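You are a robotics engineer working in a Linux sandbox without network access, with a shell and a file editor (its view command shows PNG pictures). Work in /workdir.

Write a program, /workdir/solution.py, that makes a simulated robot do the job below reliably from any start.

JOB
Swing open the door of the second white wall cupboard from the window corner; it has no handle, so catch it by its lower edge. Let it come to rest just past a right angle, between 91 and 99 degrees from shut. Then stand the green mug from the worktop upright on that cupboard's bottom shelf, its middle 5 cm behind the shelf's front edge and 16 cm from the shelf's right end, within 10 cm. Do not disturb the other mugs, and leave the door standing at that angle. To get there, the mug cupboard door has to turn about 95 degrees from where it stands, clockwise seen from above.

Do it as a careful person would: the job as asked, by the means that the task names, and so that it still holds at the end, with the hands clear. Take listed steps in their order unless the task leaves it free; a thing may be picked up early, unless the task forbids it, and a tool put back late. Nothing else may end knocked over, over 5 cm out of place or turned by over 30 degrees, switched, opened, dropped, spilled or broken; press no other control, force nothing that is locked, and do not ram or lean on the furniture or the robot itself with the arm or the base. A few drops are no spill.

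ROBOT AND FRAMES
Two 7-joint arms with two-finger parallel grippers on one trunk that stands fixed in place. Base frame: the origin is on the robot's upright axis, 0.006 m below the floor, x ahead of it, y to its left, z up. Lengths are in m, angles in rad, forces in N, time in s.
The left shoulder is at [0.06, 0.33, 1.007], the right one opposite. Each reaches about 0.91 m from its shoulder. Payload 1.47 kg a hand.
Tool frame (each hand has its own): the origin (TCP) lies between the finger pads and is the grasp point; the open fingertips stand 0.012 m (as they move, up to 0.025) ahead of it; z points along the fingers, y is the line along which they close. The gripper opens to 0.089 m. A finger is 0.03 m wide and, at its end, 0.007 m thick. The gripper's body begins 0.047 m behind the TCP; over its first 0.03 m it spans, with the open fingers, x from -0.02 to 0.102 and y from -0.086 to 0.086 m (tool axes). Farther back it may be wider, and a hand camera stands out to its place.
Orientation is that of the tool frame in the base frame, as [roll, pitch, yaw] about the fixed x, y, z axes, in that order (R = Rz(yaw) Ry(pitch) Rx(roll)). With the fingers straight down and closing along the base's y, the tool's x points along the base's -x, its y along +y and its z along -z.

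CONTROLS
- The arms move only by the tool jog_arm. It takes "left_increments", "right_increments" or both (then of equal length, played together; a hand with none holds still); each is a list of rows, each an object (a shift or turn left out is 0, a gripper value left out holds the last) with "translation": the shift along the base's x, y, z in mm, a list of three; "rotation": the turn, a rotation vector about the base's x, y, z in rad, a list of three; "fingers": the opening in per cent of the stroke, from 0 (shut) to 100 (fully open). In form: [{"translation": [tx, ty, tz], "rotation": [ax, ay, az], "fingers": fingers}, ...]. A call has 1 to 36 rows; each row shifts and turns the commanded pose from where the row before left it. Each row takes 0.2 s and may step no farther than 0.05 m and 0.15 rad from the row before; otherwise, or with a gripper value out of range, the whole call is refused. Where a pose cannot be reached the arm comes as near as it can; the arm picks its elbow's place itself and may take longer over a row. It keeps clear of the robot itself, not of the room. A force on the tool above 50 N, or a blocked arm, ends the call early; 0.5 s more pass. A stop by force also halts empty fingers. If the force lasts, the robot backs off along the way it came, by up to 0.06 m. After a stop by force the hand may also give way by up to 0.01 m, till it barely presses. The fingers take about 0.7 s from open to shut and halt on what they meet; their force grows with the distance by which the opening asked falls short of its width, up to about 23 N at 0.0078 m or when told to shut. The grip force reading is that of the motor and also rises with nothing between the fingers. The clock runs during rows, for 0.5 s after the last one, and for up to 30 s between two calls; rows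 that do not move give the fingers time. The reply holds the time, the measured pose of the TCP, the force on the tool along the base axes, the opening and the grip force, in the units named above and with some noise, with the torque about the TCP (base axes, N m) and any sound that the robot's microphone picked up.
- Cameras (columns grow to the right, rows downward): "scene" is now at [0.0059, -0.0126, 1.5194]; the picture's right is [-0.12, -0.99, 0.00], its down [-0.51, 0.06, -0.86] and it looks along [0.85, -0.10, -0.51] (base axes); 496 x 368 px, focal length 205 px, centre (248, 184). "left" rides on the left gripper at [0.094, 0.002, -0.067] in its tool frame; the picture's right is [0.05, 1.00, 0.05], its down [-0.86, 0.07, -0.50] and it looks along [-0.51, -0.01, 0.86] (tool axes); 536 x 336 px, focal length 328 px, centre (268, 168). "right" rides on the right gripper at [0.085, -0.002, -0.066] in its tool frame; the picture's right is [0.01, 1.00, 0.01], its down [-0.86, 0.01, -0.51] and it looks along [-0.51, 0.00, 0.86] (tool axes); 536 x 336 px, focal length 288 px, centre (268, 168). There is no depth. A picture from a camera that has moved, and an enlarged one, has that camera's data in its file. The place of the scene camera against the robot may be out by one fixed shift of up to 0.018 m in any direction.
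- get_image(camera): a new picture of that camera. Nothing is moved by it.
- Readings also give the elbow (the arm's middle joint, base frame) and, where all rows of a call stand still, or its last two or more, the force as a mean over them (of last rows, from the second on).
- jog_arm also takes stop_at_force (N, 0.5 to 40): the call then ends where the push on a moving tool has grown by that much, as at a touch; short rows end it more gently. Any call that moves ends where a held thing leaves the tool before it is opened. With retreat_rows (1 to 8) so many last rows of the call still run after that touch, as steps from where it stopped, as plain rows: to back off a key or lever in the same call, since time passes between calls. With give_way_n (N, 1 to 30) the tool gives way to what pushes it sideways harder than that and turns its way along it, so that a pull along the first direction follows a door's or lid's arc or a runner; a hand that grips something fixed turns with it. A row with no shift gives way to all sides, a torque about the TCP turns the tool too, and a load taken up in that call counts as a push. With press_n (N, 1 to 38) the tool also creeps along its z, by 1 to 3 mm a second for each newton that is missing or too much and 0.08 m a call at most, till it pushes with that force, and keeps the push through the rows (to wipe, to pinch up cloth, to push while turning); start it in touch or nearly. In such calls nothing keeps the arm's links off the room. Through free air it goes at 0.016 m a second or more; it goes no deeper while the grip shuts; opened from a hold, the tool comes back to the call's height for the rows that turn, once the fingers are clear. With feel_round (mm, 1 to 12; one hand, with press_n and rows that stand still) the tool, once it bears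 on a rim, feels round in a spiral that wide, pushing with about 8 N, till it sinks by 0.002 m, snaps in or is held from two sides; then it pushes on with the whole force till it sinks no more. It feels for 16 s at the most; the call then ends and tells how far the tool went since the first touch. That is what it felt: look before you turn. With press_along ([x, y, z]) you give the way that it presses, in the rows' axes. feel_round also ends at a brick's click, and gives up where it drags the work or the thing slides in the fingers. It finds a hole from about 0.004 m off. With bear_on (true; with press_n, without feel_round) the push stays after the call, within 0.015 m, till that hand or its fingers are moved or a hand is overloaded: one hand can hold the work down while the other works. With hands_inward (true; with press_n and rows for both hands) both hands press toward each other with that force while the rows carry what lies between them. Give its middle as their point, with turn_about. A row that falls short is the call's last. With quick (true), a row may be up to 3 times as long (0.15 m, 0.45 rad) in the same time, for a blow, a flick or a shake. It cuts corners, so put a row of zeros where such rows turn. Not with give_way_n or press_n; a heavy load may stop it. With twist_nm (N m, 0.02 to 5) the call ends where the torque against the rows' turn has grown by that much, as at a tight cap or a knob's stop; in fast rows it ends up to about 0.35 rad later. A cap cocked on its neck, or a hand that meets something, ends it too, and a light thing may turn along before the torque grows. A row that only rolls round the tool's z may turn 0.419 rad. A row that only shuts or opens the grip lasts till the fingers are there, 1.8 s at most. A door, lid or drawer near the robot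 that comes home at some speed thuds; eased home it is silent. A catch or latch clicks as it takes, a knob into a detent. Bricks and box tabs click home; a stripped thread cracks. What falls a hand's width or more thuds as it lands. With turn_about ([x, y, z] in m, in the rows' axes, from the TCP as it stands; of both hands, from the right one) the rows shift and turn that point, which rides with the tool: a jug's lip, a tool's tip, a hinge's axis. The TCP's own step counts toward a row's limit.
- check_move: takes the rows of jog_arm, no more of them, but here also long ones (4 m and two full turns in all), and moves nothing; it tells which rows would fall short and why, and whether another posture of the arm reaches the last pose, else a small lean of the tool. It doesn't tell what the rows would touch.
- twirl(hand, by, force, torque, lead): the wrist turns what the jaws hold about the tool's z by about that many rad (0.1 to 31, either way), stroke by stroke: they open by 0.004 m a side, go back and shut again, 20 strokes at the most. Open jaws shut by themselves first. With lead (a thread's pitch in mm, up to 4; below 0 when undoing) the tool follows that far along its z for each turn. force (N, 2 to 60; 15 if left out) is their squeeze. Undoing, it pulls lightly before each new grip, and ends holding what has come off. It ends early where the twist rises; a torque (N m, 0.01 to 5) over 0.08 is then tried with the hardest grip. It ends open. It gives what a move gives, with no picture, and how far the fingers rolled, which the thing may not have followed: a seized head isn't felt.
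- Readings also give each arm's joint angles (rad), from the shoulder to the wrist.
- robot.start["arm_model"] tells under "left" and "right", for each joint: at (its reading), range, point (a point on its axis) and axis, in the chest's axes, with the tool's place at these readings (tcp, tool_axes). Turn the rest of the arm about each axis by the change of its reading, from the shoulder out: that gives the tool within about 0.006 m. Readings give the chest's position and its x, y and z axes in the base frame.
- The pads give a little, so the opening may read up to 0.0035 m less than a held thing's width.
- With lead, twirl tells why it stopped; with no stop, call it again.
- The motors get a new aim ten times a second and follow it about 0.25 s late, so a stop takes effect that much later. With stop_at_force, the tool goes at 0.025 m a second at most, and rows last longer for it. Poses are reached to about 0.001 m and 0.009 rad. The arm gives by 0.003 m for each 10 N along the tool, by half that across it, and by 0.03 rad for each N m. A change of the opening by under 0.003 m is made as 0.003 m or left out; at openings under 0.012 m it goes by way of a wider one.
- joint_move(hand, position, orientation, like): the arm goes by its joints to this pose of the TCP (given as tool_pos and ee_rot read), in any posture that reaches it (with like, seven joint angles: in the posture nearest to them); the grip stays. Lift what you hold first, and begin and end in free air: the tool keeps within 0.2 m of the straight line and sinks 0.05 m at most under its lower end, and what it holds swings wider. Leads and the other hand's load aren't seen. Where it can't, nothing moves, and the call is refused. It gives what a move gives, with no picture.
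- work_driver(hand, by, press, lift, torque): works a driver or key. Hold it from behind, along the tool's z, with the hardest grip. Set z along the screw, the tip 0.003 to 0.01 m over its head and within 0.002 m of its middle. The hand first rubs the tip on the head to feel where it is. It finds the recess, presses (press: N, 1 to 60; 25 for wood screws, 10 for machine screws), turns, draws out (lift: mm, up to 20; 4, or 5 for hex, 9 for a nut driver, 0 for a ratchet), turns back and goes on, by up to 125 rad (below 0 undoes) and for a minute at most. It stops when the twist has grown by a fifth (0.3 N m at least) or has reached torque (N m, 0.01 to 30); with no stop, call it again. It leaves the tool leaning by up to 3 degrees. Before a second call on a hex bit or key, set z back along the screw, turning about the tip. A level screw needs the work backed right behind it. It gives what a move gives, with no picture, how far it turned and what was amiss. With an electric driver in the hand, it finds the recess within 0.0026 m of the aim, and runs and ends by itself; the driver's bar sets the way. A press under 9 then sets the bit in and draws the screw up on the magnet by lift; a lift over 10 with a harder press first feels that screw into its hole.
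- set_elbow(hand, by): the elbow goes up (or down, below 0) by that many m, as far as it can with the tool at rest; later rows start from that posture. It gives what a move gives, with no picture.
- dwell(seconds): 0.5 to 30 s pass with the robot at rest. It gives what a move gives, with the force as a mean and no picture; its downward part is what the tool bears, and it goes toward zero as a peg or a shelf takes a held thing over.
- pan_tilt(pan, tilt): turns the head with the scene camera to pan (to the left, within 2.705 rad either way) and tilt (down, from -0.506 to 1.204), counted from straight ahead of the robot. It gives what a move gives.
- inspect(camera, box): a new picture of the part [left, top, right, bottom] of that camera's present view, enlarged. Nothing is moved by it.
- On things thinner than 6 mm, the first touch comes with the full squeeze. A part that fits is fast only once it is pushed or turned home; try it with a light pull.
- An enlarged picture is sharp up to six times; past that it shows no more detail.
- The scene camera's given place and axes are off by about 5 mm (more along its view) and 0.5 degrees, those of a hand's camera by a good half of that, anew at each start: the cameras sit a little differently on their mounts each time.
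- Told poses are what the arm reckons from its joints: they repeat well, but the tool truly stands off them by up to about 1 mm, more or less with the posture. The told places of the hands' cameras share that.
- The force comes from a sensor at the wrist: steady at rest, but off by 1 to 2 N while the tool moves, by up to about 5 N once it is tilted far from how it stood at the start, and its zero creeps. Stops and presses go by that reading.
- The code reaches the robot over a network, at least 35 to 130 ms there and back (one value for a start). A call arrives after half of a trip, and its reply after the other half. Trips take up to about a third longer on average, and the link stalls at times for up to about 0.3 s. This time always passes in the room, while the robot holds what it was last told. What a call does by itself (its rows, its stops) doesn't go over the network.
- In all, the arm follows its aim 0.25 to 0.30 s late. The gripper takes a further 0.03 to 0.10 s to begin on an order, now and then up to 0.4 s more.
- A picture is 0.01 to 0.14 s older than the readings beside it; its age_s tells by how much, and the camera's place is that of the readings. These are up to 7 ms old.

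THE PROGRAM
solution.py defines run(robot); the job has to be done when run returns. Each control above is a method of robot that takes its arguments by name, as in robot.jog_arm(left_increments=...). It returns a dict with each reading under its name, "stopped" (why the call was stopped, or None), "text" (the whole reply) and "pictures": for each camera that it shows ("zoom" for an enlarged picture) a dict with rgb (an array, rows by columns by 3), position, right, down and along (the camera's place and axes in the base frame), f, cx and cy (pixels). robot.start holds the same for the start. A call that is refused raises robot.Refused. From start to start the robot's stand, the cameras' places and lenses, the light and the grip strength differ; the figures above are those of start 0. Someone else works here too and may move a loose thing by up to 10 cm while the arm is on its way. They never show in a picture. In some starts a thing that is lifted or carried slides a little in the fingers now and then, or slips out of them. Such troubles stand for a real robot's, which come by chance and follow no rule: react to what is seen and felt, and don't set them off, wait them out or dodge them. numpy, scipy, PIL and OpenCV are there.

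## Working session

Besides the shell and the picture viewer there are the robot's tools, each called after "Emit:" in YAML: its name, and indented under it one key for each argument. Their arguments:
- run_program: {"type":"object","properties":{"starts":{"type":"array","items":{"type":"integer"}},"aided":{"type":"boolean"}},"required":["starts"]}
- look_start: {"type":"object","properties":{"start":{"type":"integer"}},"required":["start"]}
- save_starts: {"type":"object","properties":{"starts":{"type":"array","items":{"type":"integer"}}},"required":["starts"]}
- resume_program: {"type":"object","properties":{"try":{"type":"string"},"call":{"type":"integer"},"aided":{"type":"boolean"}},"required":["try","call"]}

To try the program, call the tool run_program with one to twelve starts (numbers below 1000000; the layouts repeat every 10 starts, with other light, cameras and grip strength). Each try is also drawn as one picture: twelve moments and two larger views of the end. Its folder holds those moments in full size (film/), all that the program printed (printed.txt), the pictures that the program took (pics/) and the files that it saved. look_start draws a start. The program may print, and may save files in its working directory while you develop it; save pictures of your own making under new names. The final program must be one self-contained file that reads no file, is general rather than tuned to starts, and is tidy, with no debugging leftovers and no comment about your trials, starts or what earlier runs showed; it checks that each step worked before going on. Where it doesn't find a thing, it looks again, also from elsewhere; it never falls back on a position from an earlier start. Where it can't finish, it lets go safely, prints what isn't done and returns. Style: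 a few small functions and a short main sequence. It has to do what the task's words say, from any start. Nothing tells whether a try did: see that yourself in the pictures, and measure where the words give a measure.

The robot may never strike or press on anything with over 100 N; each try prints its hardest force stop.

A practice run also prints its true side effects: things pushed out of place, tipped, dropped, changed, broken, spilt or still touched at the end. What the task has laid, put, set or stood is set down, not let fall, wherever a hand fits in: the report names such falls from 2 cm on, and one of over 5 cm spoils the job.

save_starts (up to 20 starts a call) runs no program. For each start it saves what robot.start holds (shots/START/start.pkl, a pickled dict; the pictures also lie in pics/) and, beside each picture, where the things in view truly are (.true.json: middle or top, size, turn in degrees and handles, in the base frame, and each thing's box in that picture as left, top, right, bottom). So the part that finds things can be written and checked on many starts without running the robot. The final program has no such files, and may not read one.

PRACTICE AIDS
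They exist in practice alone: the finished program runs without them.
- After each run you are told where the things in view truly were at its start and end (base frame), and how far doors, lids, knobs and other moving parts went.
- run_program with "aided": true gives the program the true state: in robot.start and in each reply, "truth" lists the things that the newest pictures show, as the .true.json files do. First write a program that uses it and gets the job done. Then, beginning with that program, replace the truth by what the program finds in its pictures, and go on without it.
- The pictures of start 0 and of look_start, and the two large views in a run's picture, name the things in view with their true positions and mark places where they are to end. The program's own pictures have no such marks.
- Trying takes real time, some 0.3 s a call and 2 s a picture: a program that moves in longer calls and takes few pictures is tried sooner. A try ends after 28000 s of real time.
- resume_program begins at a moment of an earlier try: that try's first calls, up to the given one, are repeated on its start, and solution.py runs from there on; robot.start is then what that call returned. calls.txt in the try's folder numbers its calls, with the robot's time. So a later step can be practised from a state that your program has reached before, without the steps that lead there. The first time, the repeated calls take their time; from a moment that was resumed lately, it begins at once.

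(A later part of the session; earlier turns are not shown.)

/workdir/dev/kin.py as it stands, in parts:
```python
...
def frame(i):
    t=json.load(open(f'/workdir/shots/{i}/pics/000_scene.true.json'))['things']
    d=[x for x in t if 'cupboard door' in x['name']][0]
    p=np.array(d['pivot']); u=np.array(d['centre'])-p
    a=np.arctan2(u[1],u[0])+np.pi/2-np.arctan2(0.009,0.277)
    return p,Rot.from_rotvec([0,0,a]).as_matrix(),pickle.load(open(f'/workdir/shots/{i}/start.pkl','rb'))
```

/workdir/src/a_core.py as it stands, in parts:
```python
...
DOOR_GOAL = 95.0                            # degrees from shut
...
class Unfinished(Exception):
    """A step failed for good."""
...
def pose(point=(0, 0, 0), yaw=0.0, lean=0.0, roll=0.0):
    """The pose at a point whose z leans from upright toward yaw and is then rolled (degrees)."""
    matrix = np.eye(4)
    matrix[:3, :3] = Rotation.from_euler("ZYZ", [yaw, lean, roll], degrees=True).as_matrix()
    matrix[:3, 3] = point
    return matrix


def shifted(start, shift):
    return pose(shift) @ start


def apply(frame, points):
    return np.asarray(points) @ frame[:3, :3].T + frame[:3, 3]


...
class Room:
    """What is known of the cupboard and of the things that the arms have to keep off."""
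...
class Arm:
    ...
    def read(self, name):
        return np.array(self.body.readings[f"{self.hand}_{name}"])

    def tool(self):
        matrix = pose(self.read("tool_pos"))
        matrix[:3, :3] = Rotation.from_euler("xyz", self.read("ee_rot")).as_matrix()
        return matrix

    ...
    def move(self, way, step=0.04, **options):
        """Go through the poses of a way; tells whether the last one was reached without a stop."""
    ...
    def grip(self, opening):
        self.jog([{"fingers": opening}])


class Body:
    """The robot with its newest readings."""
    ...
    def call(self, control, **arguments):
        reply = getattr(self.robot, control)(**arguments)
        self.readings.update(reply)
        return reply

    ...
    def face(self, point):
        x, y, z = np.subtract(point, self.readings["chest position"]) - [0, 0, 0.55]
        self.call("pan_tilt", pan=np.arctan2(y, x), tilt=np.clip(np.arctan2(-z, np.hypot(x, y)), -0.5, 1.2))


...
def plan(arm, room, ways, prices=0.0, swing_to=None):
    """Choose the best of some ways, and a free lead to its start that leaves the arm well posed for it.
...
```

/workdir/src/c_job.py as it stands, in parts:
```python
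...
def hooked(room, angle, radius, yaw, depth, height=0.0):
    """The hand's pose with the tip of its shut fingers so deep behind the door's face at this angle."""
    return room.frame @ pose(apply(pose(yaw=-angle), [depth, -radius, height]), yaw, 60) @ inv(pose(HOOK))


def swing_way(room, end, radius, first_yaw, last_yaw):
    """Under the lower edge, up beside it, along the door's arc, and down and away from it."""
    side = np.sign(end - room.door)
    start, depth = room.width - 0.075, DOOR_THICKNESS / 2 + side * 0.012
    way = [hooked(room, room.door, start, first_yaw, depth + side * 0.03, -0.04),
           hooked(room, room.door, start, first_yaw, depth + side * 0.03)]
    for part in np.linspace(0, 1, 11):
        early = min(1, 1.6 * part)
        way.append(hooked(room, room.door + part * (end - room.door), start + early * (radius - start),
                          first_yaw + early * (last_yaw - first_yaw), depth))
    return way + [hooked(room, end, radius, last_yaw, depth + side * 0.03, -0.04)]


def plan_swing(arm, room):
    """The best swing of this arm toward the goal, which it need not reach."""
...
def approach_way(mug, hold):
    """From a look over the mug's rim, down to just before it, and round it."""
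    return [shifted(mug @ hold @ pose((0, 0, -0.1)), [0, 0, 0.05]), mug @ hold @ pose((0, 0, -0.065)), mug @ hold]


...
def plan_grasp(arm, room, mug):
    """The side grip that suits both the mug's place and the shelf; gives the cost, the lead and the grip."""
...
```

```bash
cd /workdir; cat > src/b_see.py <<'E'


# ---------------------------------------------------------------- seeing

class View:
    """A picture with its camera."""

    def __init__(self, picture):
        self.rgb = np.asarray(picture["rgb"], np.float32)
        self.eye, self.focal = np.array(picture["position"]), picture["f"]
        axes = Rotation.from_matrix([picture["right"], picture["down"], picture["along"]]).as_matrix()
        self.lens = np.array([[self.focal, 0, picture["cx"] - 0.5], [0, self.focal, picture["cy"] - 0.5], [0, 0, 1]]) @ axes

    def project(self, points):
        seen = (points - self.eye) @ self.lens.T
        return seen[..., :2] / np.maximum(seen[..., 2:], 1e-3)

    def rays(self, pixels):
        rays = np.insert(pixels, 2, 1, axis=-1) @ inv(self.lens).T
        return rays / norm(rays, axis=-1, keepdims=True)
E
cat > src/d_steps.py <<'E'


def travel(arm, room, ways):
    """Bring the hand to the start of the best of these ways; gives that way."""
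    cost, index, lead = plan(arm, room, ways)
    if cost > 100 or not arm.move(lead):
        raise Unfinished("the arm found no free way")
    return ways[index]


def swing(body, room):
    """Hook the door's lower edge and lead it toward the goal, as far as the better arm gets."""
    cost, arm, lead, choice = min((plan_swing(arm, room) for arm in (body.right, body.left)), key=lambda found: found[0])
    print('swing', arm.hand, cost, choice)
    arm.grip(0)
    if cost > 100 or not arm.move(lead):
        raise Unfinished("no hand gets under the door")
    way = swing_way(room, *choice)
    if room.door < 10:
        arm.move([shifted(way[1], [0, 0, -0.02])])
        if arm.move([shifted(way[1], [0, 0, 0.025])], 0.002, stop_at_force=4):
            raise Unfinished("the cupboard's underside is not where it was seen")
        print('touch', arm.tool()[2, 3] - way[1][2, 3])
        room.frame[2, 3] += arm.tool()[2, 3] - way[1][2, 3] - 0.002
        way = swing_way(room, *choice)
    arm.move(way[1:3], 0.01) and arm.move(way[3:-2], 0.015) and arm.move(way[-2:-1], 0.004)
    arm.move([way[-1], shifted(way[-1], [0, 0, -0.03]) @ pose((0, 0, -0.03))], 0.02)


def run(robot):
    body = Body(robot)
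    arm = body.right
    room = find_cupboard(body)
    arm.grip(0)
    look = [[room.frame @ pose((x, -room.width - y, -0.09), yaw, 80), hooked(room, 0, room.width - 0.075, 60, 0, -0.04)]
            for x, y, yaw in product((-0.13, -0.18), (0.0, 0.05), (35, 50))]
    travel(arm, room, look)
    refine_cupboard(body, room)
    room.mug = find_mug(body, room)
    for _ in range(3):
        swing(body, room)
        room.door = door_angle(body, room)
        print('door', room.door)
        if abs(room.door - DOOR_GOAL) < 2.5:
            break
    mug, room.mug = room.mug, None
    for _ in range(3):
        cost, lead, hold, way = plan_grasp(arm, room, mug)
        print('grasp', cost, hold)
        arm.grip(100)
        print(arm.move(lead))
        seen = see_mug(body, room, 'hover')
        moved, mug = norm(seen[:3, 3] - mug[:3, 3]), seen
        print('moved', moved, inv(room.frame) @ mug)
        if moved > 0.02:
            continue
        print(arm.move(approach_way(mug, hold)[1:2]))
        seen = see_mug(body, room, 'near')
        moved, mug = norm(seen[:3, 3] - mug[:3, 3]), seen
        if moved > 0.02:
            print('moved late', moved)
            arm.move(way[:1])
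            continue
        print(arm.move(approach_way(mug, hold)[2:], 0.01, stop_at_force=5))
        see_mug(body, room, 'round')
        break
    arm.grip(0)
    print('width', arm.read('width'), arm.read('finger_force'))
    see_mug(body, room, 'shut')
    for k, p in enumerate(way[3:]):
        ok = arm.move([p], 0.02)
        print(k, ok, body.readings['stopped'], arm.read('width'), arm.read('wrist_force'), arm.read('joint angles'))
        if k in (0, 2, 7, 10):
            see_mug(body, room, f'carry{k}')
    print(arm.move([shifted(arm.tool(), [0, 0, -0.05])], 0.002, stop_at_force=4), body.readings['text'])
    see_mug(body, room, 'down')
    arm.grip(100)
    arm.move([arm.tool() @ pose((0, 0, -0.07)), arm.tool() @ pose((0, 0, -0.15))], 0.02)
    see_mug(body, room, 'after')
    door_angle(body, room)
E
cat > src/z_aid.py <<'E'


import pickle
from PIL import Image
np.set_printoptions(precision=3, suppress=True, linewidth=170)
COUNT = [0]
def snap(body, name, camera, box=None, extra=None):
    reply = body.call("inspect", camera=camera, box=box) if box else body.call("get_image", camera=camera)
    pic = reply["pictures"]["zoom" if box else camera]
    COUNT[0] += 1
    pickle.dump((pic, reply.get('truth'), {k: v for k, v in body.readings.items() if k not in ('pictures', 'truth')}, TRUE), open(f'{COUNT[0]:02d}_{name}.pkl', 'wb'))
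    return reply
def thing(reply, name):
    t = reply['truth']; t = t['things'] if isinstance(t, dict) else t
    return next((x for x in t if x['name'] == name), None)
TRUE = {}
def find_cupboard(body):
    d = thing(body.robot.start, 'mug cupboard door')
    p = np.array(d['pivot']); u = np.array(d['centre']) - p
    TRUE['frame'] = pose(p, np.degrees(np.arctan2(u[1], u[0]) + np.pi / 2 - np.arctan2(0.009, 0.277)))
    body.call('pan_tilt', pan=body.readings['head pan, tilt'][0], tilt=0.1)
    snap(body, 'first', 'scene')
    return Room(TRUE['frame'].copy(), 0.555)
def refine_cupboard(body, room):
    snap(body, 'lip', 'right')
    body.face(apply(room.frame, [0, -0.28, 0.15]))
    snap(body, 'front', 'scene')
def true_mug(reply):
    m = thing(reply, 'mug')
    if m is None: return None
    a = np.radians(m['yaw'])
    return pose([m['centre'][0] - 0.0195 * np.cos(a), m['centre'][1] - 0.0195 * np.sin(a), m['foot_top_z'][0]], m['yaw'])
def find_mug(body, room):
    body.face(apply(room.frame, [-0.1, -0.5, -0.38]))
    return true_mug(snap(body, 'top', 'scene'))
def see_mug(body, room, name):
    r = snap(body, name, 'right')
    m = true_mug(r); print(name, thing(r, 'mug'))
    return m
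def door_angle(body, room):
    snap(body, 'under', 'right')
    body.face(apply(room.frame, [-0.2, -0.1, 0.4]))
    return thing(snap(body, 'door', 'scene'), 'mug cupboard door')['now']
E
cat src/a_core.py src/b_see.py src/c_job.py src/d_steps.py src/z_aid.py > solution.py; python -c "import solution"
```

```text
(no output)
```

Emit:
run_program:
  starts: [1,0]
  aided: true

```text
start 1: the program ran to its end; ended at 107 s after 56 calls; force stops 0; side effects: none; picture: runs/012_start1/film.png
truly, at the start (base frame, m): mug cupboard door middle [0.386, -0.839, 1.784], turned to 0.0 degrees (shut 0.0, open 100.0); mug middle [0.105, -0.73, 0.95], turned -90.0 degrees
truly, at the end (base frame, m): mug cupboard door middle [0.672, -0.553, 1.784], turned to 93.7 degrees (shut 0.0, open 100.0); mug middle [0.299, -0.917, 1.393], turned -41.0 degrees; mug middle [0.424, -0.912, 1.393], turned -179.0 degrees; mug middle [0.262, -1.027, 1.393], turned 179.0 degrees; teacup middle [0.228, -0.936, 1.674], turned -148.0 degrees; teacup middle [0.369, -0.912, 1.674], turned 137.0 degrees; mug middle [0.422, -1.027, 1.393], turned -178.0 degrees; kettle lid middle [0.386, -0.824, 1.119], turned to -0.0 degrees (shut 0.0, open 82.0); teacup middle [0.219, -1.073, 1.674], turned 142.0 degrees; teacup middle [0.556, -0.927, 1.674], turned 158.0 degrees; teacup middle [0.454, -1.065, 1.674], turned -131.0 degrees; mug middle [0.58, -1.026, 1.393], turned -178.0 degrees
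truly, parts that move: mug cupboard door turns from 0 (shut) to 100 (open) degrees: 0 at the start, 0 to 93.7 on the way, 93.7 at the end; kettle lid turns from 0 (shut) to 82 (open) degrees: -0 at the start, -0 to -0 on the way, -0 at the end; dishwasher start button slides from 0 (shut) to 2 (open) mm: -0 at the start, -0 to -0 on the way, -0 at the end; kettle switch turns from 0 (shut) to 14 (open) degrees: 0 at the start, 0 to 0 on the way, 0 at the end
, 0.092], 'yaw': -86.0, 'tilt': 1, 'foot_top_z': [1.1, 1.194], 'handles': [[0.11, -0.782, 1.153]]}
3 True None 0.0788 [ 0.3  0.1 -3.2] [-0.916 -0.726  0.101  2.445 -1.314  1.248  1.66 ]
4 True None 0.0788 [ 0.5  0.5 -2.9] [-0.862 -0.717  0.087  2.314 -1.278  1.199  1.508]
5 True None 0.0788 [ 0.8  0.4 -2.9] [-0.805 -0.684  0.059  2.171 -1.243  1.126  1.368]
6 True None 0.0788 [ 0.4  0.4 -2.9] [-0.745 -0.616  0.035  1.997 -1.178  1.08   1.218]
7 True None 0.0788 [ 0.4  0.3 -2.8] [-0.674 -0.527 -0.005  1.799 -1.089  1.025  1.054]
carry7 {'name': 'mug', 'centre': [0.297, -0.725, 1.42], 'size': [0.117, 0.078, 0.092], 'yaw': -46.0, 'tilt': 1, 'foot_top_z': [1.372, 1.467], 'handles': [[0.333, -0.762, 1.425]]}
8 True None 0.0788 [ 0.6  0.2 -2.8] [-0.686 -0.4   -0.122  1.709 -1.084  0.894  1.023]
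9 True None 0.0788 [ 0.2  0.5 -2.5] [-0.702 -0.241 -0.236  1.585 -1.04   0.761  0.983]
10 True None 0.0779 [ 0.6  0.2 -2.8] [-0.728 -0.04  -0.346  1.398 -0.869  0.658  0.857]
carry10 {'name': 'mug', 'centre': [0.299, -0.918, 1.417], 'size': [0.117, 0.078, 0.092], 'yaw': -42.0, 'tilt': 2, 'foot_top_z': [1.368, 1.465], 'handles': [[0.337, -0.953, 1.422]]}
False time: 101.2
left_tool_pos: [0.3268, 0.33, 1.2296]
left_ee_rot: [-3.142, 0.0, -3.142]
left_wrist_force: [-0.3, -0.4, -0.1]
left_ft_torque: [0.06, -0.04, 0.0]
left_width: 0.0887
left_finger_force: 0.1
left_joint angles: [1.56, -0.913, -0.569, 1.688, -0.557, 2.203, -2.304]
left_elbow: [0.0859, 0.5352, 1.2211]
right_tool_pos: [0.2843, -0.8999, 1.4178]
right_ee_rot: [3.136, -1.347, -1.564]
right_wrist_force: [0.4, 1.0, -0.1]
right_ft_torque: [0.0, 0.04, -0.05]
right_width: 0.0779
right_finger_force: 20.8
right_joint angles: [-0.731, -0.079, -0.34, 1.499, -0.958, 0.614, 0.949]
right_elbow: [0.0681, -0.3609, 1.3031]
right joints allow a turn about the tool's z of: [2.094, -4.014]
chest position: [-0.0001, -0.0002, 1.0068]
chest axes: [[1.0, 0.0, 0.0], [0.0, 1.0, 0.0], [0.0, 0.0, 1.0]]
head pan, tilt: [-0.841, -0.199]
stopped in row 16 (right hand): the force on the tool changed by as much as was asked; the commanded pose now lies on the row's line, as far along as the tool got
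down {'name': 'mug', 'centre': [0.299, -0.918, 1.394], 'size': [0.117, 0.078, 0.092], 'yaw': -42.0, 'tilt': 1, 'foot_top_z': [1.347, 1.441], 'handles': [[0.337, -0.952, 1.4]]}
after {'name': 'mug', 'centre': [0.299, -0.917, 1.393], 'size': [0.117, 0.078, 0.092], 'yaw': -41.0, 'tilt': 0, 'foot_top_z': [1.347, 1.439], 'handles': [[0.338, -0.951, 1.4]]}

start 0: the program ran to its end; ended at 98 s after 55 calls; force stops 0; side effects: none; picture: runs/012_start0/film.png
truly, at the start (base frame, m): mug cupboard door middle [0.828, -0.242, 1.796], turned to 0.0 degrees (shut 0.0, open 100.0); mug middle [0.565, -0.387, 0.962], turned -40.0 degrees
truly, at the end (base frame, m): mug cupboard door middle [0.793, 0.161, 1.796], turned to 93.8 degrees (shut 0.0, open 100.0); mug middle [0.83, -0.36, 1.405], turned 9.0 degrees; mug middle [0.892, -0.457, 1.405], turned -131.0 degrees; mug middle [0.908, -0.259, 1.405], turned -129.0 degrees; teacup middle [0.779, -0.429, 1.686], turned -101.0 degrees; teacup middle [0.864, -0.319, 1.686], turned -89.0 degrees; mug middle [0.995, -0.334, 1.405], turned -128.0 degrees; kettle lid middle [0.816, -0.232, 1.131], turned to -0.0 degrees (shut 0.0, open 82.0); teacup middle [0.91, -0.483, 1.686], turned -131.0 degrees; mug middle [1.007, -0.139, 1.405], turned -130.0 degrees; teacup middle [0.99, -0.32, 1.686], turned -159.0 degrees
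truly, parts that move: mug cupboard door turns from 0 (shut) to 100 (open) degrees: 0 at the start, 0 to 93.8 on the way, 93.8 at the end; kettle lid turns from 0 (shut) to 82 (open) degrees: -0 at the start, -0 to -0 on the way, -0 at the end; kettle switch turns from 0 (shut) to 14 (open) degrees: 0 at the start, 0 to 0 on the way, 0 at the end
0.117, 0.078, 0.092], 'yaw': -40.0, 'tilt': 0, 'foot_top_z': [1.116, 1.209], 'handles': [[0.603, -0.419, 1.169]]}
3 True None 0.0784 [ 0.2  0.2 -2.9] [ 0.019 -0.314  0.307  2.162 -1.511  1.155  1.854]
4 True None 0.0784 [ 0.1 -0.3 -3. ] [ 0.037 -0.354  0.234  2.075 -1.491  0.948  1.703]
5 True None 0.0784 [ 0.3  0.1 -2.7] [ 0.059 -0.347  0.161  1.953 -1.433  0.752  1.532]
6 True None 0.0784 [ 0.2  0.5 -2.6] [ 0.099 -0.3    0.072  1.808 -1.285  0.564  1.318]
7 True None 0.0784 [ 0.1  0.  -2.5] [ 0.182 -0.22  -0.028  1.639 -1.002  0.431  0.983]
carry7 {'name': 'mug', 'centre': [0.651, -0.273, 1.435], 'size': [0.117, 0.078, 0.092], 'yaw': 8.0, 'tilt': 0, 'foot_top_z': [1.389, 1.481], 'handles': [[0.702, -0.265, 1.441]]}
8 True None 0.0784 [-0.1  0.3 -2.6] [ 0.155 -0.031 -0.096  1.463 -0.881  0.347  0.869]
9 True None 0.0784 [ 0.   0.2 -2.7] [ 0.091  0.195 -0.106  1.211 -0.674  0.325  0.688]
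10 True None 0.0784 [-0.1  0.1 -1.7] [-0.021  0.503 -0.01   0.784 -0.452  0.412  0.442]
carry10 {'name': 'mug', 'centre': [0.831, -0.36, 1.435], 'size': [0.117, 0.078, 0.092], 'yaw': 9.0, 'tilt': 0, 'foot_top_z': [1.389, 1.482], 'handles': [[0.882, -0.353, 1.441]]}
False time: 93.0
left_tool_pos: [0.3267, 0.3304, 1.2301]
left_ee_rot: [-3.141, 0.002, -3.14]
left_wrist_force: [0.4, -0.3, -0.2]
left_ft_torque: [0.05, 0.07, 0.0]
left_width: 0.089
left_finger_force: 0.0
left_joint angles: [1.56, -0.913, -0.567, 1.688, -0.559, 2.203, -2.306]
left_elbow: [0.086, 0.535, 1.221]
right_tool_pos: [0.8069, -0.3616, 1.4239]
right_ee_rot: [3.133, -1.485, -0.197]
right_wrist_force: [-0.5, 0.1, -0.3]
right_ft_torque: [-0.05, 0.08, -0.02]
right_width: 0.0784
right_finger_force: 23.2
right_joint angles: [0.01, 0.412, -0.082, 1.014, -0.534, 0.272, 0.562]
right_elbow: [0.2251, -0.333, 1.254]
right joints allow a turn about the tool's z of: [3.142, -3.84]
chest position: [-0.0001, -0.0001, 1.0069]
chest axes: [[1.0, 0.0, 0.0], [0.0, 1.0, 0.0], [0.0, 0.0, 1.0]]
head pan, tilt: [0.035, -0.229]
stopped in row 19 (right hand): the force on the tool changed by as much as was asked; the commanded pose now lies on the row's line, as far along as the tool got
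down {'name': 'mug', 'centre': [0.83, -0.36, 1.405], 'size': [0.117, 0.078, 0.092], 'yaw': 9.0, 'tilt': 0, 'foot_top_z': [1.359, 1.452], 'handles': [[0.881, -0.352, 1.412]]}
after {'name': 'mug', 'centre': [0.83, -0.36, 1.405], 'size': [0.117, 0.078, 0.092], 'yaw': 9.0, 'tilt': 0, 'foot_top_z': [1.359, 1.451], 'handles': [[0.881, -0.352, 1.412]]}
```

View /workdir/runs/012_start1/film.png

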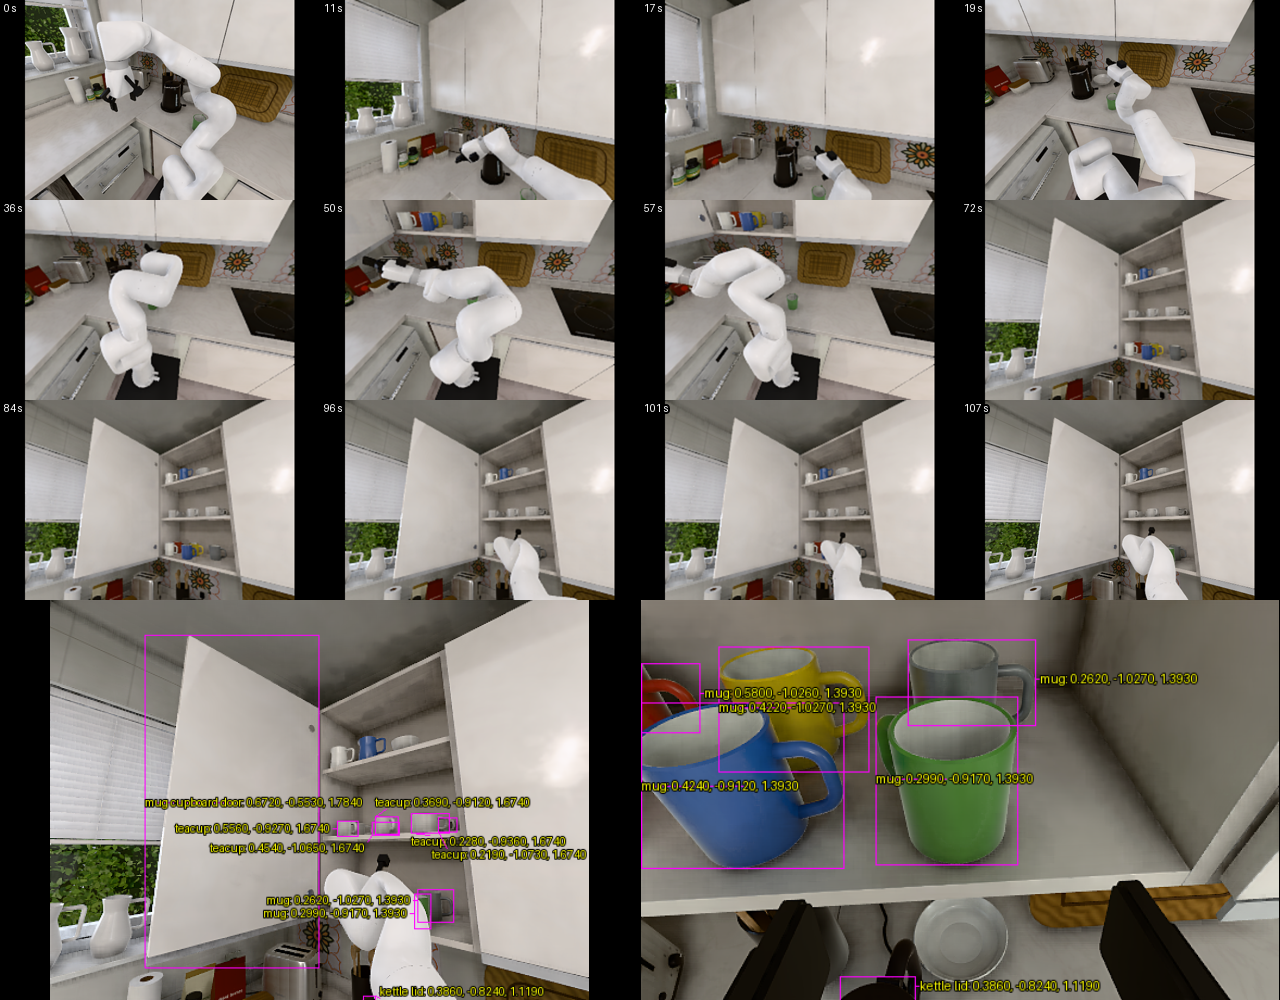

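```bash
cd /workdir; cut -c1-260 runs/012_start1/printed.txt | head -40; ls runs/012_start1 runs/012_start1/pics; cat > dev/pk.py <<'E'
import sys,pickle,glob,numpy as np
from PIL import Image,ImageDraw
def sheet(files,out,cols=3,scale=1.0):
    ims=[]
    for f in files:
        im=Image.fromarray(np.asarray(pickle.load(open(f,'rb'))[0]['rgb']).astype('uint8'))
        im=im.resize((int(im.width*scale),int(im.height*scale)),Image.LANCZOS)
        ImageDraw.Draw(im).text((3,3),f[-32:],fill=(255,0,0)); ims.append(im)
    grid(ims,out,cols)
def grid(ims,out,cols):
    w=max(i.width for i in ims);h=max(i.height for i in ims)
    W=Image.new('RGB',(w*cols,h*((len(ims)+cols-1)//cols)))
    for k,i in enumerate(ims): W.paste(i,((k%cols)*w,(k//cols)*h))
    W.save(out)
if __name__=='__main__': sheet(sys.argv[4:],sys.argv[1],int(sys.argv[2]),float(sys.argv[3]))
E
python dev/pk.py /tmp/m.png 3 1 runs/012_start1/0*.pkl
```

```text
swing right 14.510026476268674 (95.0, 0.42500000000000004, 60, np.float64(117.8159571915116))
touch 0.0009903810567666316
door 93.7
grasp 2.1232233106200655 [[ 0.172 -0.643  0.746 -0.003]
 [-0.145 -0.766 -0.626  0.003]
 [ 0.974  0.    -0.225  0.066]
 [ 0.     0.     0.     1.   ]]
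True
hover {'name': 'mug', 'centre': [0.105, -0.73, 0.95], 'size': [0.117, 0.078, 0.092], 'yaw': -90.0, 'tilt': 0, 'foot_top_z': [0.904, 0.996], 'handles': [[0.106, -0.782, 0.957]]}
moved 0.0 [[ 1.    -0.     0.    -0.119]
 [ 0.     1.     0.    -0.558]
 [ 0.     0.     1.    -0.424]
 [ 0.     0.     0.     1.   ]]
True
near {'name': 'mug', 'centre': [0.105, -0.73, 0.95], 'size': [0.117, 0.078, 0.092], 'yaw': -90.0, 'tilt': 0, 'foot_top_z': [0.904, 0.996], 'handles': [[0.106, -0.782, 0.957]]}
True
round {'name': 'mug', 'centre': [0.105, -0.73, 0.95], 'size': [0.117, 0.078, 0.092], 'yaw': -90.0, 'tilt': 0, 'foot_top_z': [0.904, 0.996], 'handles': [[0.106, -0.782, 0.957]]}
width 0.0792 22.4
shut {'name': 'mug', 'centre': [0.105, -0.73, 0.95], 'size': [0.117, 0.078, 0.092], 'yaw': -90.0, 'tilt': 0, 'foot_top_z': [0.904, 0.996], 'handles': [[0.105, -0.782, 0.957]]}
0 True None 0.0792 [ 0.8  0.2 -3. ] [-0.984 -0.471  0.138  2.761 -1.452  1.258  2.26 ]
carry0 {'name': 'mug', 'centre': [0.104, -0.731, 1.001], 'size': [0.117, 0.078, 0.092], 'yaw': -90.0, 'tilt': 0, 'foot_top_z': [0.954, 1.047], 'handles': [[0.104, -0.782, 1.007]]}
1 True None 0.0792 [ 0.6  0.3 -2.7] [-0.965 -0.621  0.113  2.679 -1.384  1.281  2.019]
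2 True None 0.0788 [ 0.5 -0.1 -2.6] [-0.977 -0.688  0.113  2.546 -1.335  1.307  1.819]
carry2 {'name': 'mug', 'centre': [0.106, -0.73, 1.147], 'size': [0.117, 0.078, 0.092], 'yaw': -86.0, 'tilt': 1, 'foot_top_z': [1.1, 1.194], 'handles': [[0.11, -0.782, 1.153]]}
3 True None 0.0788 [ 0.3  0.1 -3.2] [-0.916 -0.726  0.101  2.445 -1.314  1.248  1.66 ]
4 True None 0.0788 [ 0.5  0.5 -2.9] [-0.862 -0.717  0.087  2.314 -1.278  1.199  1.508]
5 True None 0.0788 [ 0.8  0.4 -2.9] [-0.805 -0.684  0.059  2.171 -1.243  1.126  1.368]
6 True None 0.0788 [ 0.4  0.4 -2.9] [-0.745 -0.616  0.035  1.997 -1.178  1.08   1.218]
7 True None 0.0788 [ 0.4  0.3 -2.8] [-0.674 -0.527 -0.005  1.799 -1.089  1.025  1.054]
carry7 {'name': 'mug', 'centre': [0.297, -0.725, 1.42], 'size': [0.117, 0.078, 0.092], 'yaw': -46.0, 'tilt': 1, 'foot_top_z': [1.372, 1.467], 'handles': [[0.333, -0.762, 1.425]]}
8 True None 0.0788 [ 0.6  0.2 -2.8] [-0.686 -0.4   -0.122  1.709 -1.084  0.894  1.023]
9 True None 0.0788 [ 0.2  0.5 -2.5] [-0.702 -0.241 -0.236  1.585 -1.04   0.761  0.983]
10 True None 0.0779 [ 0.6  0.2 -2.8] [-0.728 -0.04  -0.346  1.398 -0.869  0.658  0.857]
carry10 {'name': 'mug', 'centre': [0.299, -0.918, 1.417], 'size': [0.117, 0.078, 0.092], 'yaw': -42.0, 'tilt': 2, 'foot_top_z': [1.368, 1.465], 'handles': [[0.337, -0.953, 1.422]]}
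False time: 101.2
left_tool_pos: [0.3268, 0.33, 1.2296]
left_ee_rot: [-3.142, 0.0, -3.142]
left_wrist_force: [-0.3, -0.4, -0.1]
left_ft_torque: [0.06, -0.04, 0.0]
left_width: 0.0887
runs/012_start1:
01_first.pkl
02_lip.pkl
03_front.pkl
04_top.pkl
05_under.pkl
06_door.pkl
07_hover.pkl
08_near.pkl
09_round.pkl
10_shut.pkl
11_carry0.pkl
12_carry2.pkl
13_carry7.pkl
14_carry10.pkl
15_down.pkl
16_after.pkl
17_under.pkl
18_door.pkl
calls.txt
film
film.png
pics
printed.txt
solution.py

runs/012_start1/pics:
000_left.json
000_left.png
000_right.json
000_right.png
000_scene.json
000_scene.png
002_scene.json
002_scene.png
007_right.json
007_right.png
010_scene.json
010_scene.png
012_scene.json
012_scene.png
028_right.json
028_right.png
030_scene.json
030_scene.png
035_right.json
035_right.png
037_right.json
037_right.png
040_right.json
040_right.png
042_right.json
042_right.png
044_right.json
044_right.png
048_right.json
048_right.png
055_right.json
055_right.png
060_right.json
060_right.png
063_right.json
063_right.png
066_right.json
066_right.png
067_right.json
067_right.png
069_scene.json
069_scene.png
```

View /tmp/m.png

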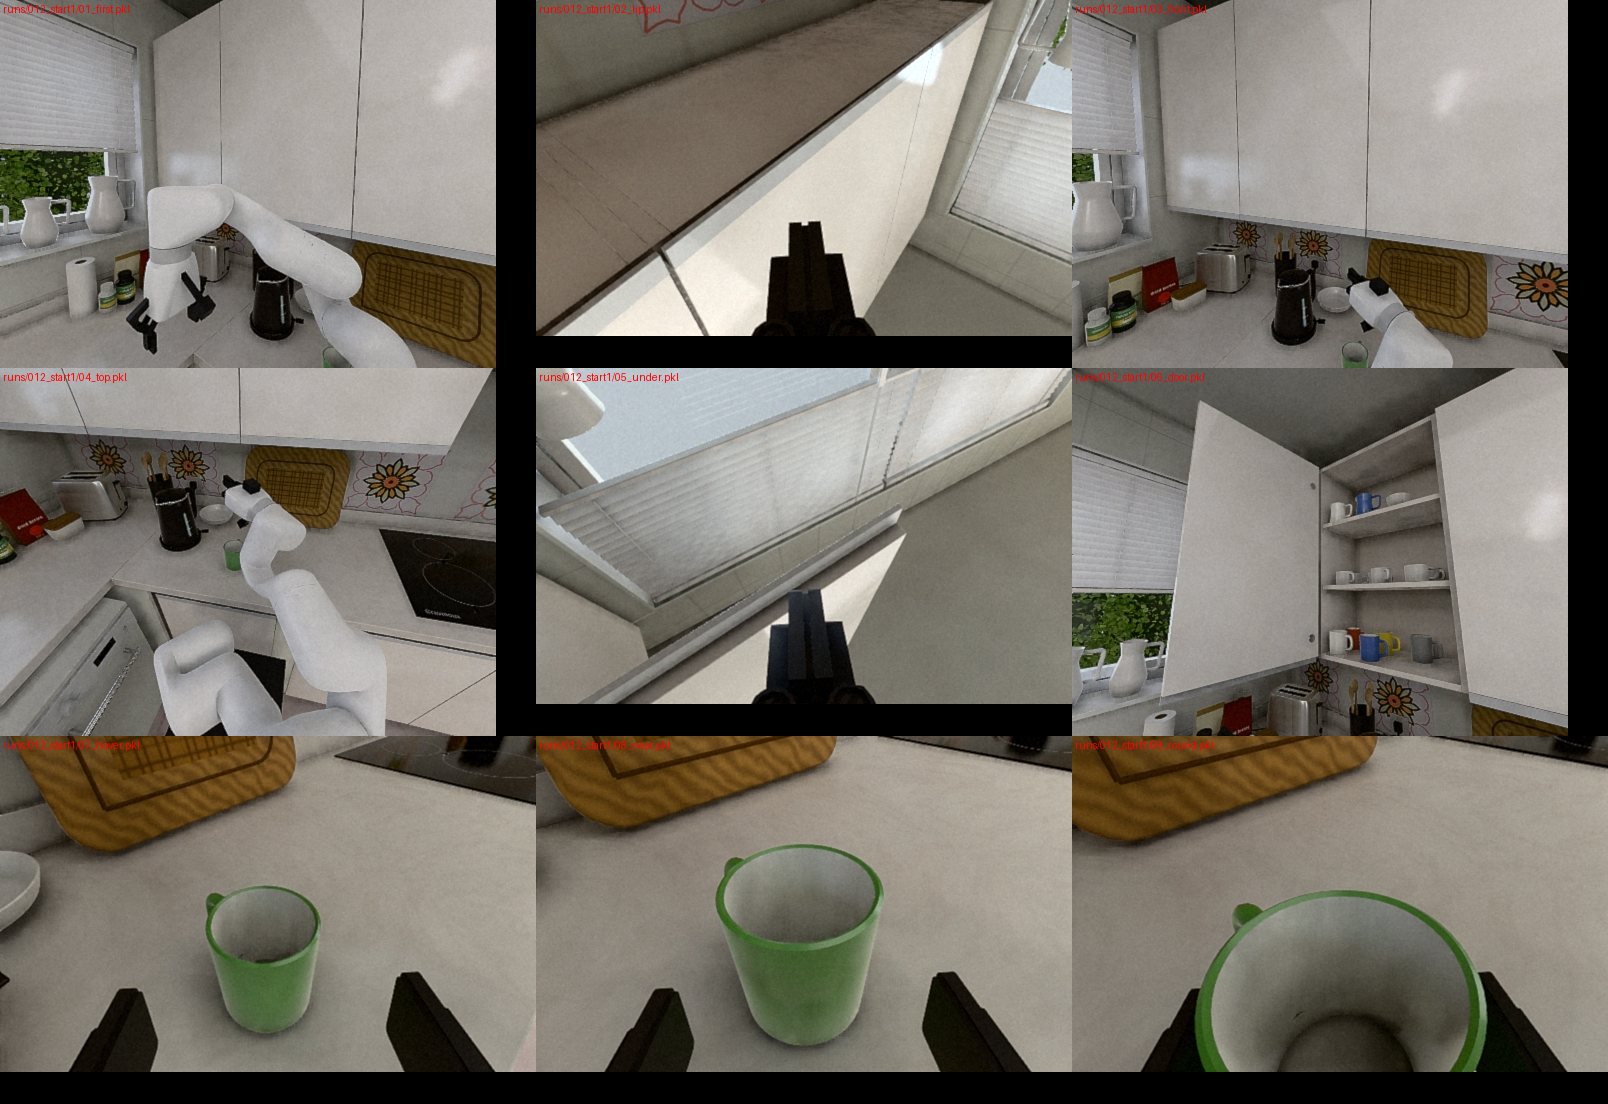

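```bash
cd /workdir; python - <<'E'
s=open('src/c_job.py').read()
s=s.replace("DOOR_THICKNESS / 2 + side * 0.012","side * 0.012")
open('src/c_job.py','w').write(s)
s=open('src/d_steps.py').read()
s=s.replace("""    print(arm.move([shifted(arm.tool(), [0, 0, -0.05])], 0.002, stop_at_force=4), body.readings['text'])""","""    print(arm.move([shifted(arm.tool(), [0, 0, -0.05])], 0.002, stop_at_force=4), arm.read('wrist_force'))""")
s=s.replace("""    door_angle(body, room)
""","""    body.face(apply(room.frame, [0.08, -0.38, 0.06]))
    snap(body, 'end', 'scene')
""") if False else s
open('src/d_steps.py','w').write(s)
s=open('src/z_aid.py').read()
s=s.replace("print(name, thing(r, 'mug'))","t = thing(r, 'mug'); print(name, t and (t['centre'], t['yaw'], t['tilt'], t['foot_top_z']), t and apply(inv(body.right.tool()), t['centre']))")
s+='''
_run = run
def run(robot):
    import io, contextlib, traceback
    with open('log.txt', 'w') as f, contextlib.redirect_stdout(f):
        try: _run(robot)
        except Exception: traceback.print_exc(file=f)
'''
open('src/z_aid.py','w').write(s)
E
cat src/a_core.py src/b_see.py src/c_job.py src/d_steps.py src/z_aid.py > solution.py; python -c "import solution"
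```

```text
(no output)
```

Emit:
run_program:
  starts: [2,3,4,5,6,7,8,9]
  aided: true

```text
start 2: the program ran to its end; ended at 97 s after 56 calls; force stops 0; side effects: none; picture: runs/013_start2/film.png
truly, at the start (base frame, m): mug cupboard door middle [0.423, -0.829, 1.797], turned to 0.0 degrees (shut 0.0, open 100.0); mug middle [0.138, -0.734, 0.964], turned -87.0 degrees
truly, at the end (base frame, m): mug cupboard door middle [0.7, -0.529, 1.797], turned to 94.9 degrees (shut 0.0, open 100.0); mug middle [0.335, -0.913, 1.407], turned -47.0 degrees; mug middle [0.465, -0.899, 1.407], turned -176.0 degrees; teacup middle [0.311, -0.91, 1.688], turned -178.0 degrees; mug middle [0.309, -1.022, 1.407], turned -178.0 degrees; teacup middle [0.448, -0.887, 1.688], turned 169.0 degrees; mug middle [0.469, -1.014, 1.407], turned -175.0 degrees; teacup middle [0.278, -1.018, 1.688], turned 179.0 degrees; mug middle [0.62, -0.89, 1.407], turned -177.0 degrees; teacup middle [0.411, -1.019, 1.688], turned 128.0 degrees; teacup middle [0.596, -0.899, 1.688], turned -164.0 degrees; mug middle [0.627, -1.006, 1.407], turned -175.0 degrees
truly, parts that move: mug cupboard door turns from 0 (shut) to 100 (open) degrees: 0 at the start, 0 to 94.9 on the way, 94.9 at the end; kettle lid turns from 0 (shut) to 82 (open) degrees: -0 at the start, -0 to -0 on the way, -0 at the end; kettle switch turns from 0 (shut) to 14 (open) degrees: 0 at the start, 0 to 0 on the way, 0 at the end

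start 3: the program ran to its end; ended at 31 s after 13 calls; force stops 1, the hardest at 60 N; side effects: mug wall door is still touched; picture: runs/013_start3/film.png
truly, at the start (base frame, m): mug cupboard door middle [0.812, -0.327, 1.794], turned to 0.0 degrees (shut 0.0, open 100.0); mug middle [0.534, -0.444, 0.96], turned -46.0 degrees
truly, at the end (base frame, m): mug cupboard door middle [0.812, -0.327, 1.794], turned to -0.0 degrees (shut 0.0, open 100.0); mug middle [0.534, -0.444, 0.96], turned -46.0 degrees; kettle lid middle [0.801, -0.316, 1.129], turned to -0.0 degrees (shut 0.0, open 82.0); kettle middle [0.815, -0.34, 1.028], turned -58.0 degrees; kettle base middle [0.798, -0.313, 0.926], turned -58.0 degrees
truly, parts that move: mug cupboard door turns from 0 (shut) to 100 (open) degrees: 0 at the start, 0 to 0 on the way, -0 at the end; kettle lid turns from 0 (shut) to 82 (open) degrees: -0 at the start, -0 to -0 on the way, -0 at the end; kettle switch turns from 0 (shut) to 14 (open) degrees: 0 at the start, 0 to 0 on the way, 0 at the end

start 4: the program ran to its end; ended at 108 s after 59 calls; force stops 0; side effects: none; picture: runs/013_start4/film.png
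truly, at the start (base frame, m): mug cupboard door middle [0.441, -0.833, 1.792], turned to 0.0 degrees (shut 0.0, open 100.0); mug middle [0.154, -0.742, 0.958], turned -86.0 degrees
truly, at the end (base frame, m): mug cupboard door middle [0.714, -0.529, 1.792], turned to 95.0 degrees (shut 0.0, open 100.0); mug middle [0.358, -0.915, 1.401], turned -34.0 degrees; mug middle [0.484, -0.902, 1.401], turned -175.0 degrees; teacup middle [0.287, -0.912, 1.682], turned -165.0 degrees; mug middle [0.33, -1.028, 1.401], turned -177.0 degrees; teacup middle [0.474, -0.904, 1.682], turned -178.0 degrees; mug middle [0.49, -1.017, 1.401], turned -175.0 degrees; mug middle [0.639, -0.891, 1.401], turned -176.0 degrees; teacup middle [0.468, -1.021, 1.682], turned 129.0 degrees; kettle lid middle [0.44, -0.817, 1.127], turned to -0.0 degrees (shut 0.0, open 82.0); teacup middle [0.637, -0.894, 1.682], turned -174.0 degrees; mug middle [0.647, -1.007, 1.401], turned -174.0 degrees; teacup middle [0.627, -0.988, 1.682], turned 142.0 degrees
truly, parts that move: mug cupboard door turns from 0 (shut) to 100 (open) degrees: 0 at the start, 0 to 95 on the way, 95 at the end; kettle lid turns from 0 (shut) to 82 (open) degrees: -0 at the start, -0 to -0 on the way, -0 at the end; kettle switch turns from 0 (shut) to 14 (open) degrees: 0 at the start, 0 to 0 on the way, 0 at the end

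start 5: the program ran to its end; ended at 71 s after 32 calls; force stops 0; side effects: none; picture: runs/013_start5/film.png
truly, at the start (base frame, m): mug cupboard door middle [0.43, -0.728, 1.781], turned to 0.0 degrees (shut 0.0, open 100.0); mug middle [0.141, -0.643, 0.947], turned -85.0 degrees; kettle lid middle [0.428, -0.713, 1.116], turned to -0.0 degrees (shut 0.0, open 82.0)
truly, at the end (base frame, m): mug cupboard door middle [0.698, -0.419, 1.781], turned to 95.2 degrees (shut 0.0, open 100.0)
truly, parts that move: mug cupboard door turns from 0 (shut) to 100 (open) degrees: 0 at the start, 0 to 95.2 on the way, 95.2 at the end; kettle lid turns from 0 (shut) to 82 (open) degrees: -0 at the start, -0 to -0 on the way, -0 at the end; kettle switch turns from 0 (shut) to 14 (open) degrees: 0 at the start, 0 to 0 on the way, 0 at the end

start 6: the program ran to its end; ended at 100 s after 56 calls; force stops 0; side effects: none; picture: runs/013_start6/film.png
truly, at the start (base frame, m): mug cupboard door middle [0.767, -0.417, 1.786], turned to 0.0 degrees (shut 0.0, open 100.0); mug middle [0.481, -0.509, 0.952], turned -51.0 degrees
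truly, at the end (base frame, m): mug cupboard door middle [0.813, -0.011, 1.786], turned to 94.8 degrees (shut 0.0, open 100.0); mug middle [0.745, -0.541, 1.395], turned -27.0 degrees; mug middle [0.842, -0.449, 1.395], turned -140.0 degrees; teacup middle [0.685, -0.564, 1.676], turned -172.0 degrees; mug middle [0.789, -0.64, 1.395], turned -142.0 degrees; teacup middle [0.832, -0.491, 1.676], turned -115.0 degrees; mug middle [0.914, -0.539, 1.395], turned -139.0 degrees; mug middle [0.963, -0.35, 1.395], turned -141.0 degrees; kettle lid middle [0.757, -0.405, 1.121], turned to -0.0 degrees (shut 0.0, open 82.0); teacup middle [0.807, -0.677, 1.676], turned -103.0 degrees; teacup middle [0.91, -0.572, 1.676], turned -119.0 degrees; teacup middle [0.94, -0.361, 1.676], turned -135.0 degrees; mug middle [1.036, -0.439, 1.395], turned -139.0 degrees; teacup middle [0.996, -0.447, 1.676], turned 170.0 degrees
truly, parts that move: mug cupboard door turns from 0 (shut) to 100 (open) degrees: 0 at the start, 0 to 94.8 on the way, 94.8 at the end; kettle lid turns from 0 (shut) to 82 (open) degrees: -0 at the start, -0 to -0 on the way, -0 at the end; kettle switch turns from 0 (shut) to 14 (open) degrees: 0 at the start, 0 to 0 on the way, 0 at the end

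start 7: the program ran to its end; ended at 95 s after 56 calls; force stops 0; side effects: none; picture: runs/013_start7/film.png
truly, at the start (base frame, m): mug cupboard door middle [0.39, -0.798, 1.793], turned to 0.0 degrees (shut 0.0, open 100.0); mug middle [0.102, -0.712, 0.96], turned -85.0 degrees
truly, at the end (base frame, m): mug cupboard door middle [0.66, -0.49, 1.793], turned to 95.2 degrees (shut 0.0, open 100.0); mug middle [0.311, -0.875, 1.403], turned -14.0 degrees; teacup middle [0.232, -0.905, 1.684], turned -136.0 degrees; mug middle [0.281, -0.995, 1.403], turned -176.0 degrees; mug middle [0.434, -0.867, 1.403], turned -174.0 degrees; teacup middle [0.406, -0.887, 1.684], turned -138.0 degrees; teacup middle [0.306, -0.995, 1.684], turned -135.0 degrees; mug middle [0.441, -0.982, 1.403], turned -174.0 degrees; kettle lid middle [0.389, -0.783, 1.129], turned to -0.0 degrees (shut 0.0, open 82.0); mug middle [0.589, -0.854, 1.403], turned -175.0 degrees; teacup middle [0.45, -1.029, 1.684], turned 173.0 degrees; teacup middle [0.557, -0.871, 1.684], turned 172.0 degrees
truly, parts that move: mug cupboard door turns from 0 (shut) to 100 (open) degrees: 0 at the start, 0 to 95.2 on the way, 95.2 at the end; kettle lid turns from 0 (shut) to 82 (open) degrees: -0 at the start, -0 to -0 on the way, -0 at the end; kettle switch turns from 0 (shut) to 14 (open) degrees: 0 at the start, 0 to 0 on the way, 0 at the end

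start 8: the program ran to its end; ended at 112 s after 62 calls; force stops 0; side effects: none; picture: runs/013_start8/film.png
truly, at the start (base frame, m): mug cupboard door middle [0.523, -0.748, 1.796], turned to 0.0 degrees (shut 0.0, open 100.0); mug middle [0.235, -0.661, 0.963], turned -85.0 degrees
truly, at the end (base frame, m): mug cupboard door middle [0.792, -0.44, 1.796], turned to 95.0 degrees (shut 0.0, open 100.0); mug middle [0.433, -0.839, 1.406], turned -66.0 degrees; mug middle [0.567, -0.817, 1.406], turned -174.0 degrees; teacup middle [0.372, -0.839, 1.686], turned -162.0 degrees; mug middle [0.414, -0.944, 1.406], turned -176.0 degrees; teacup middle [0.557, -0.819, 1.686], turned -177.0 degrees; mug middle [0.574, -0.932, 1.406], turned -174.0 degrees; kettle lid middle [0.522, -0.732, 1.131], turned to -0.0 degrees (shut 0.0, open 82.0); teacup middle [0.534, -0.918, 1.686], turned 139.0 degrees; teacup middle [0.398, -0.965, 1.686], turned -130.0 degrees; teacup middle [0.707, -0.818, 1.686], turned 178.0 degrees; mug middle [0.732, -0.918, 1.406], turned -173.0 degrees
truly, parts that move: mug cupboard door turns from 0 (shut) to 100 (open) degrees: 0 at the start, 0 to 95 on the way, 95 at the end; kettle lid turns from 0 (shut) to 82 (open) degrees: -0 at the start, -0 to -0 on the way, -0 at the end; kettle switch turns from 0 (shut) to 14 (open) degrees: 0 at the start, 0 to 0 on the way, 0 at the end

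start 9: the program ran to its end; ended at 53 s after 22 calls; force stops 0; side effects: none; picture: runs/013_start9/film.png
truly, at the start (base frame, m): mug cupboard door middle [0.347, -0.799, 1.796], turned to 0.0 degrees (shut 0.0, open 100.0); mug middle [0.065, -0.694, 0.962], turned -89.0 degrees
truly, at the end (base frame, m): mug cupboard door middle [0.635, -0.508, 1.796], turned to 95.2 degrees (shut 0.0, open 100.0)
truly, parts that move: mug cupboard door turns from 0 (shut) to 100 (open) degrees: 0 at the start, 0 to 95.2 on the way, 95.2 at the end; kettle lid turns from 0 (shut) to 82 (open) degrees: -0 at the start, -0 to -0 on the way, -0 at the end; kettle switch turns from 0 (shut) to 14 (open) degrees: 0 at the start, 0 to 0 on the way, 0 at the end
```

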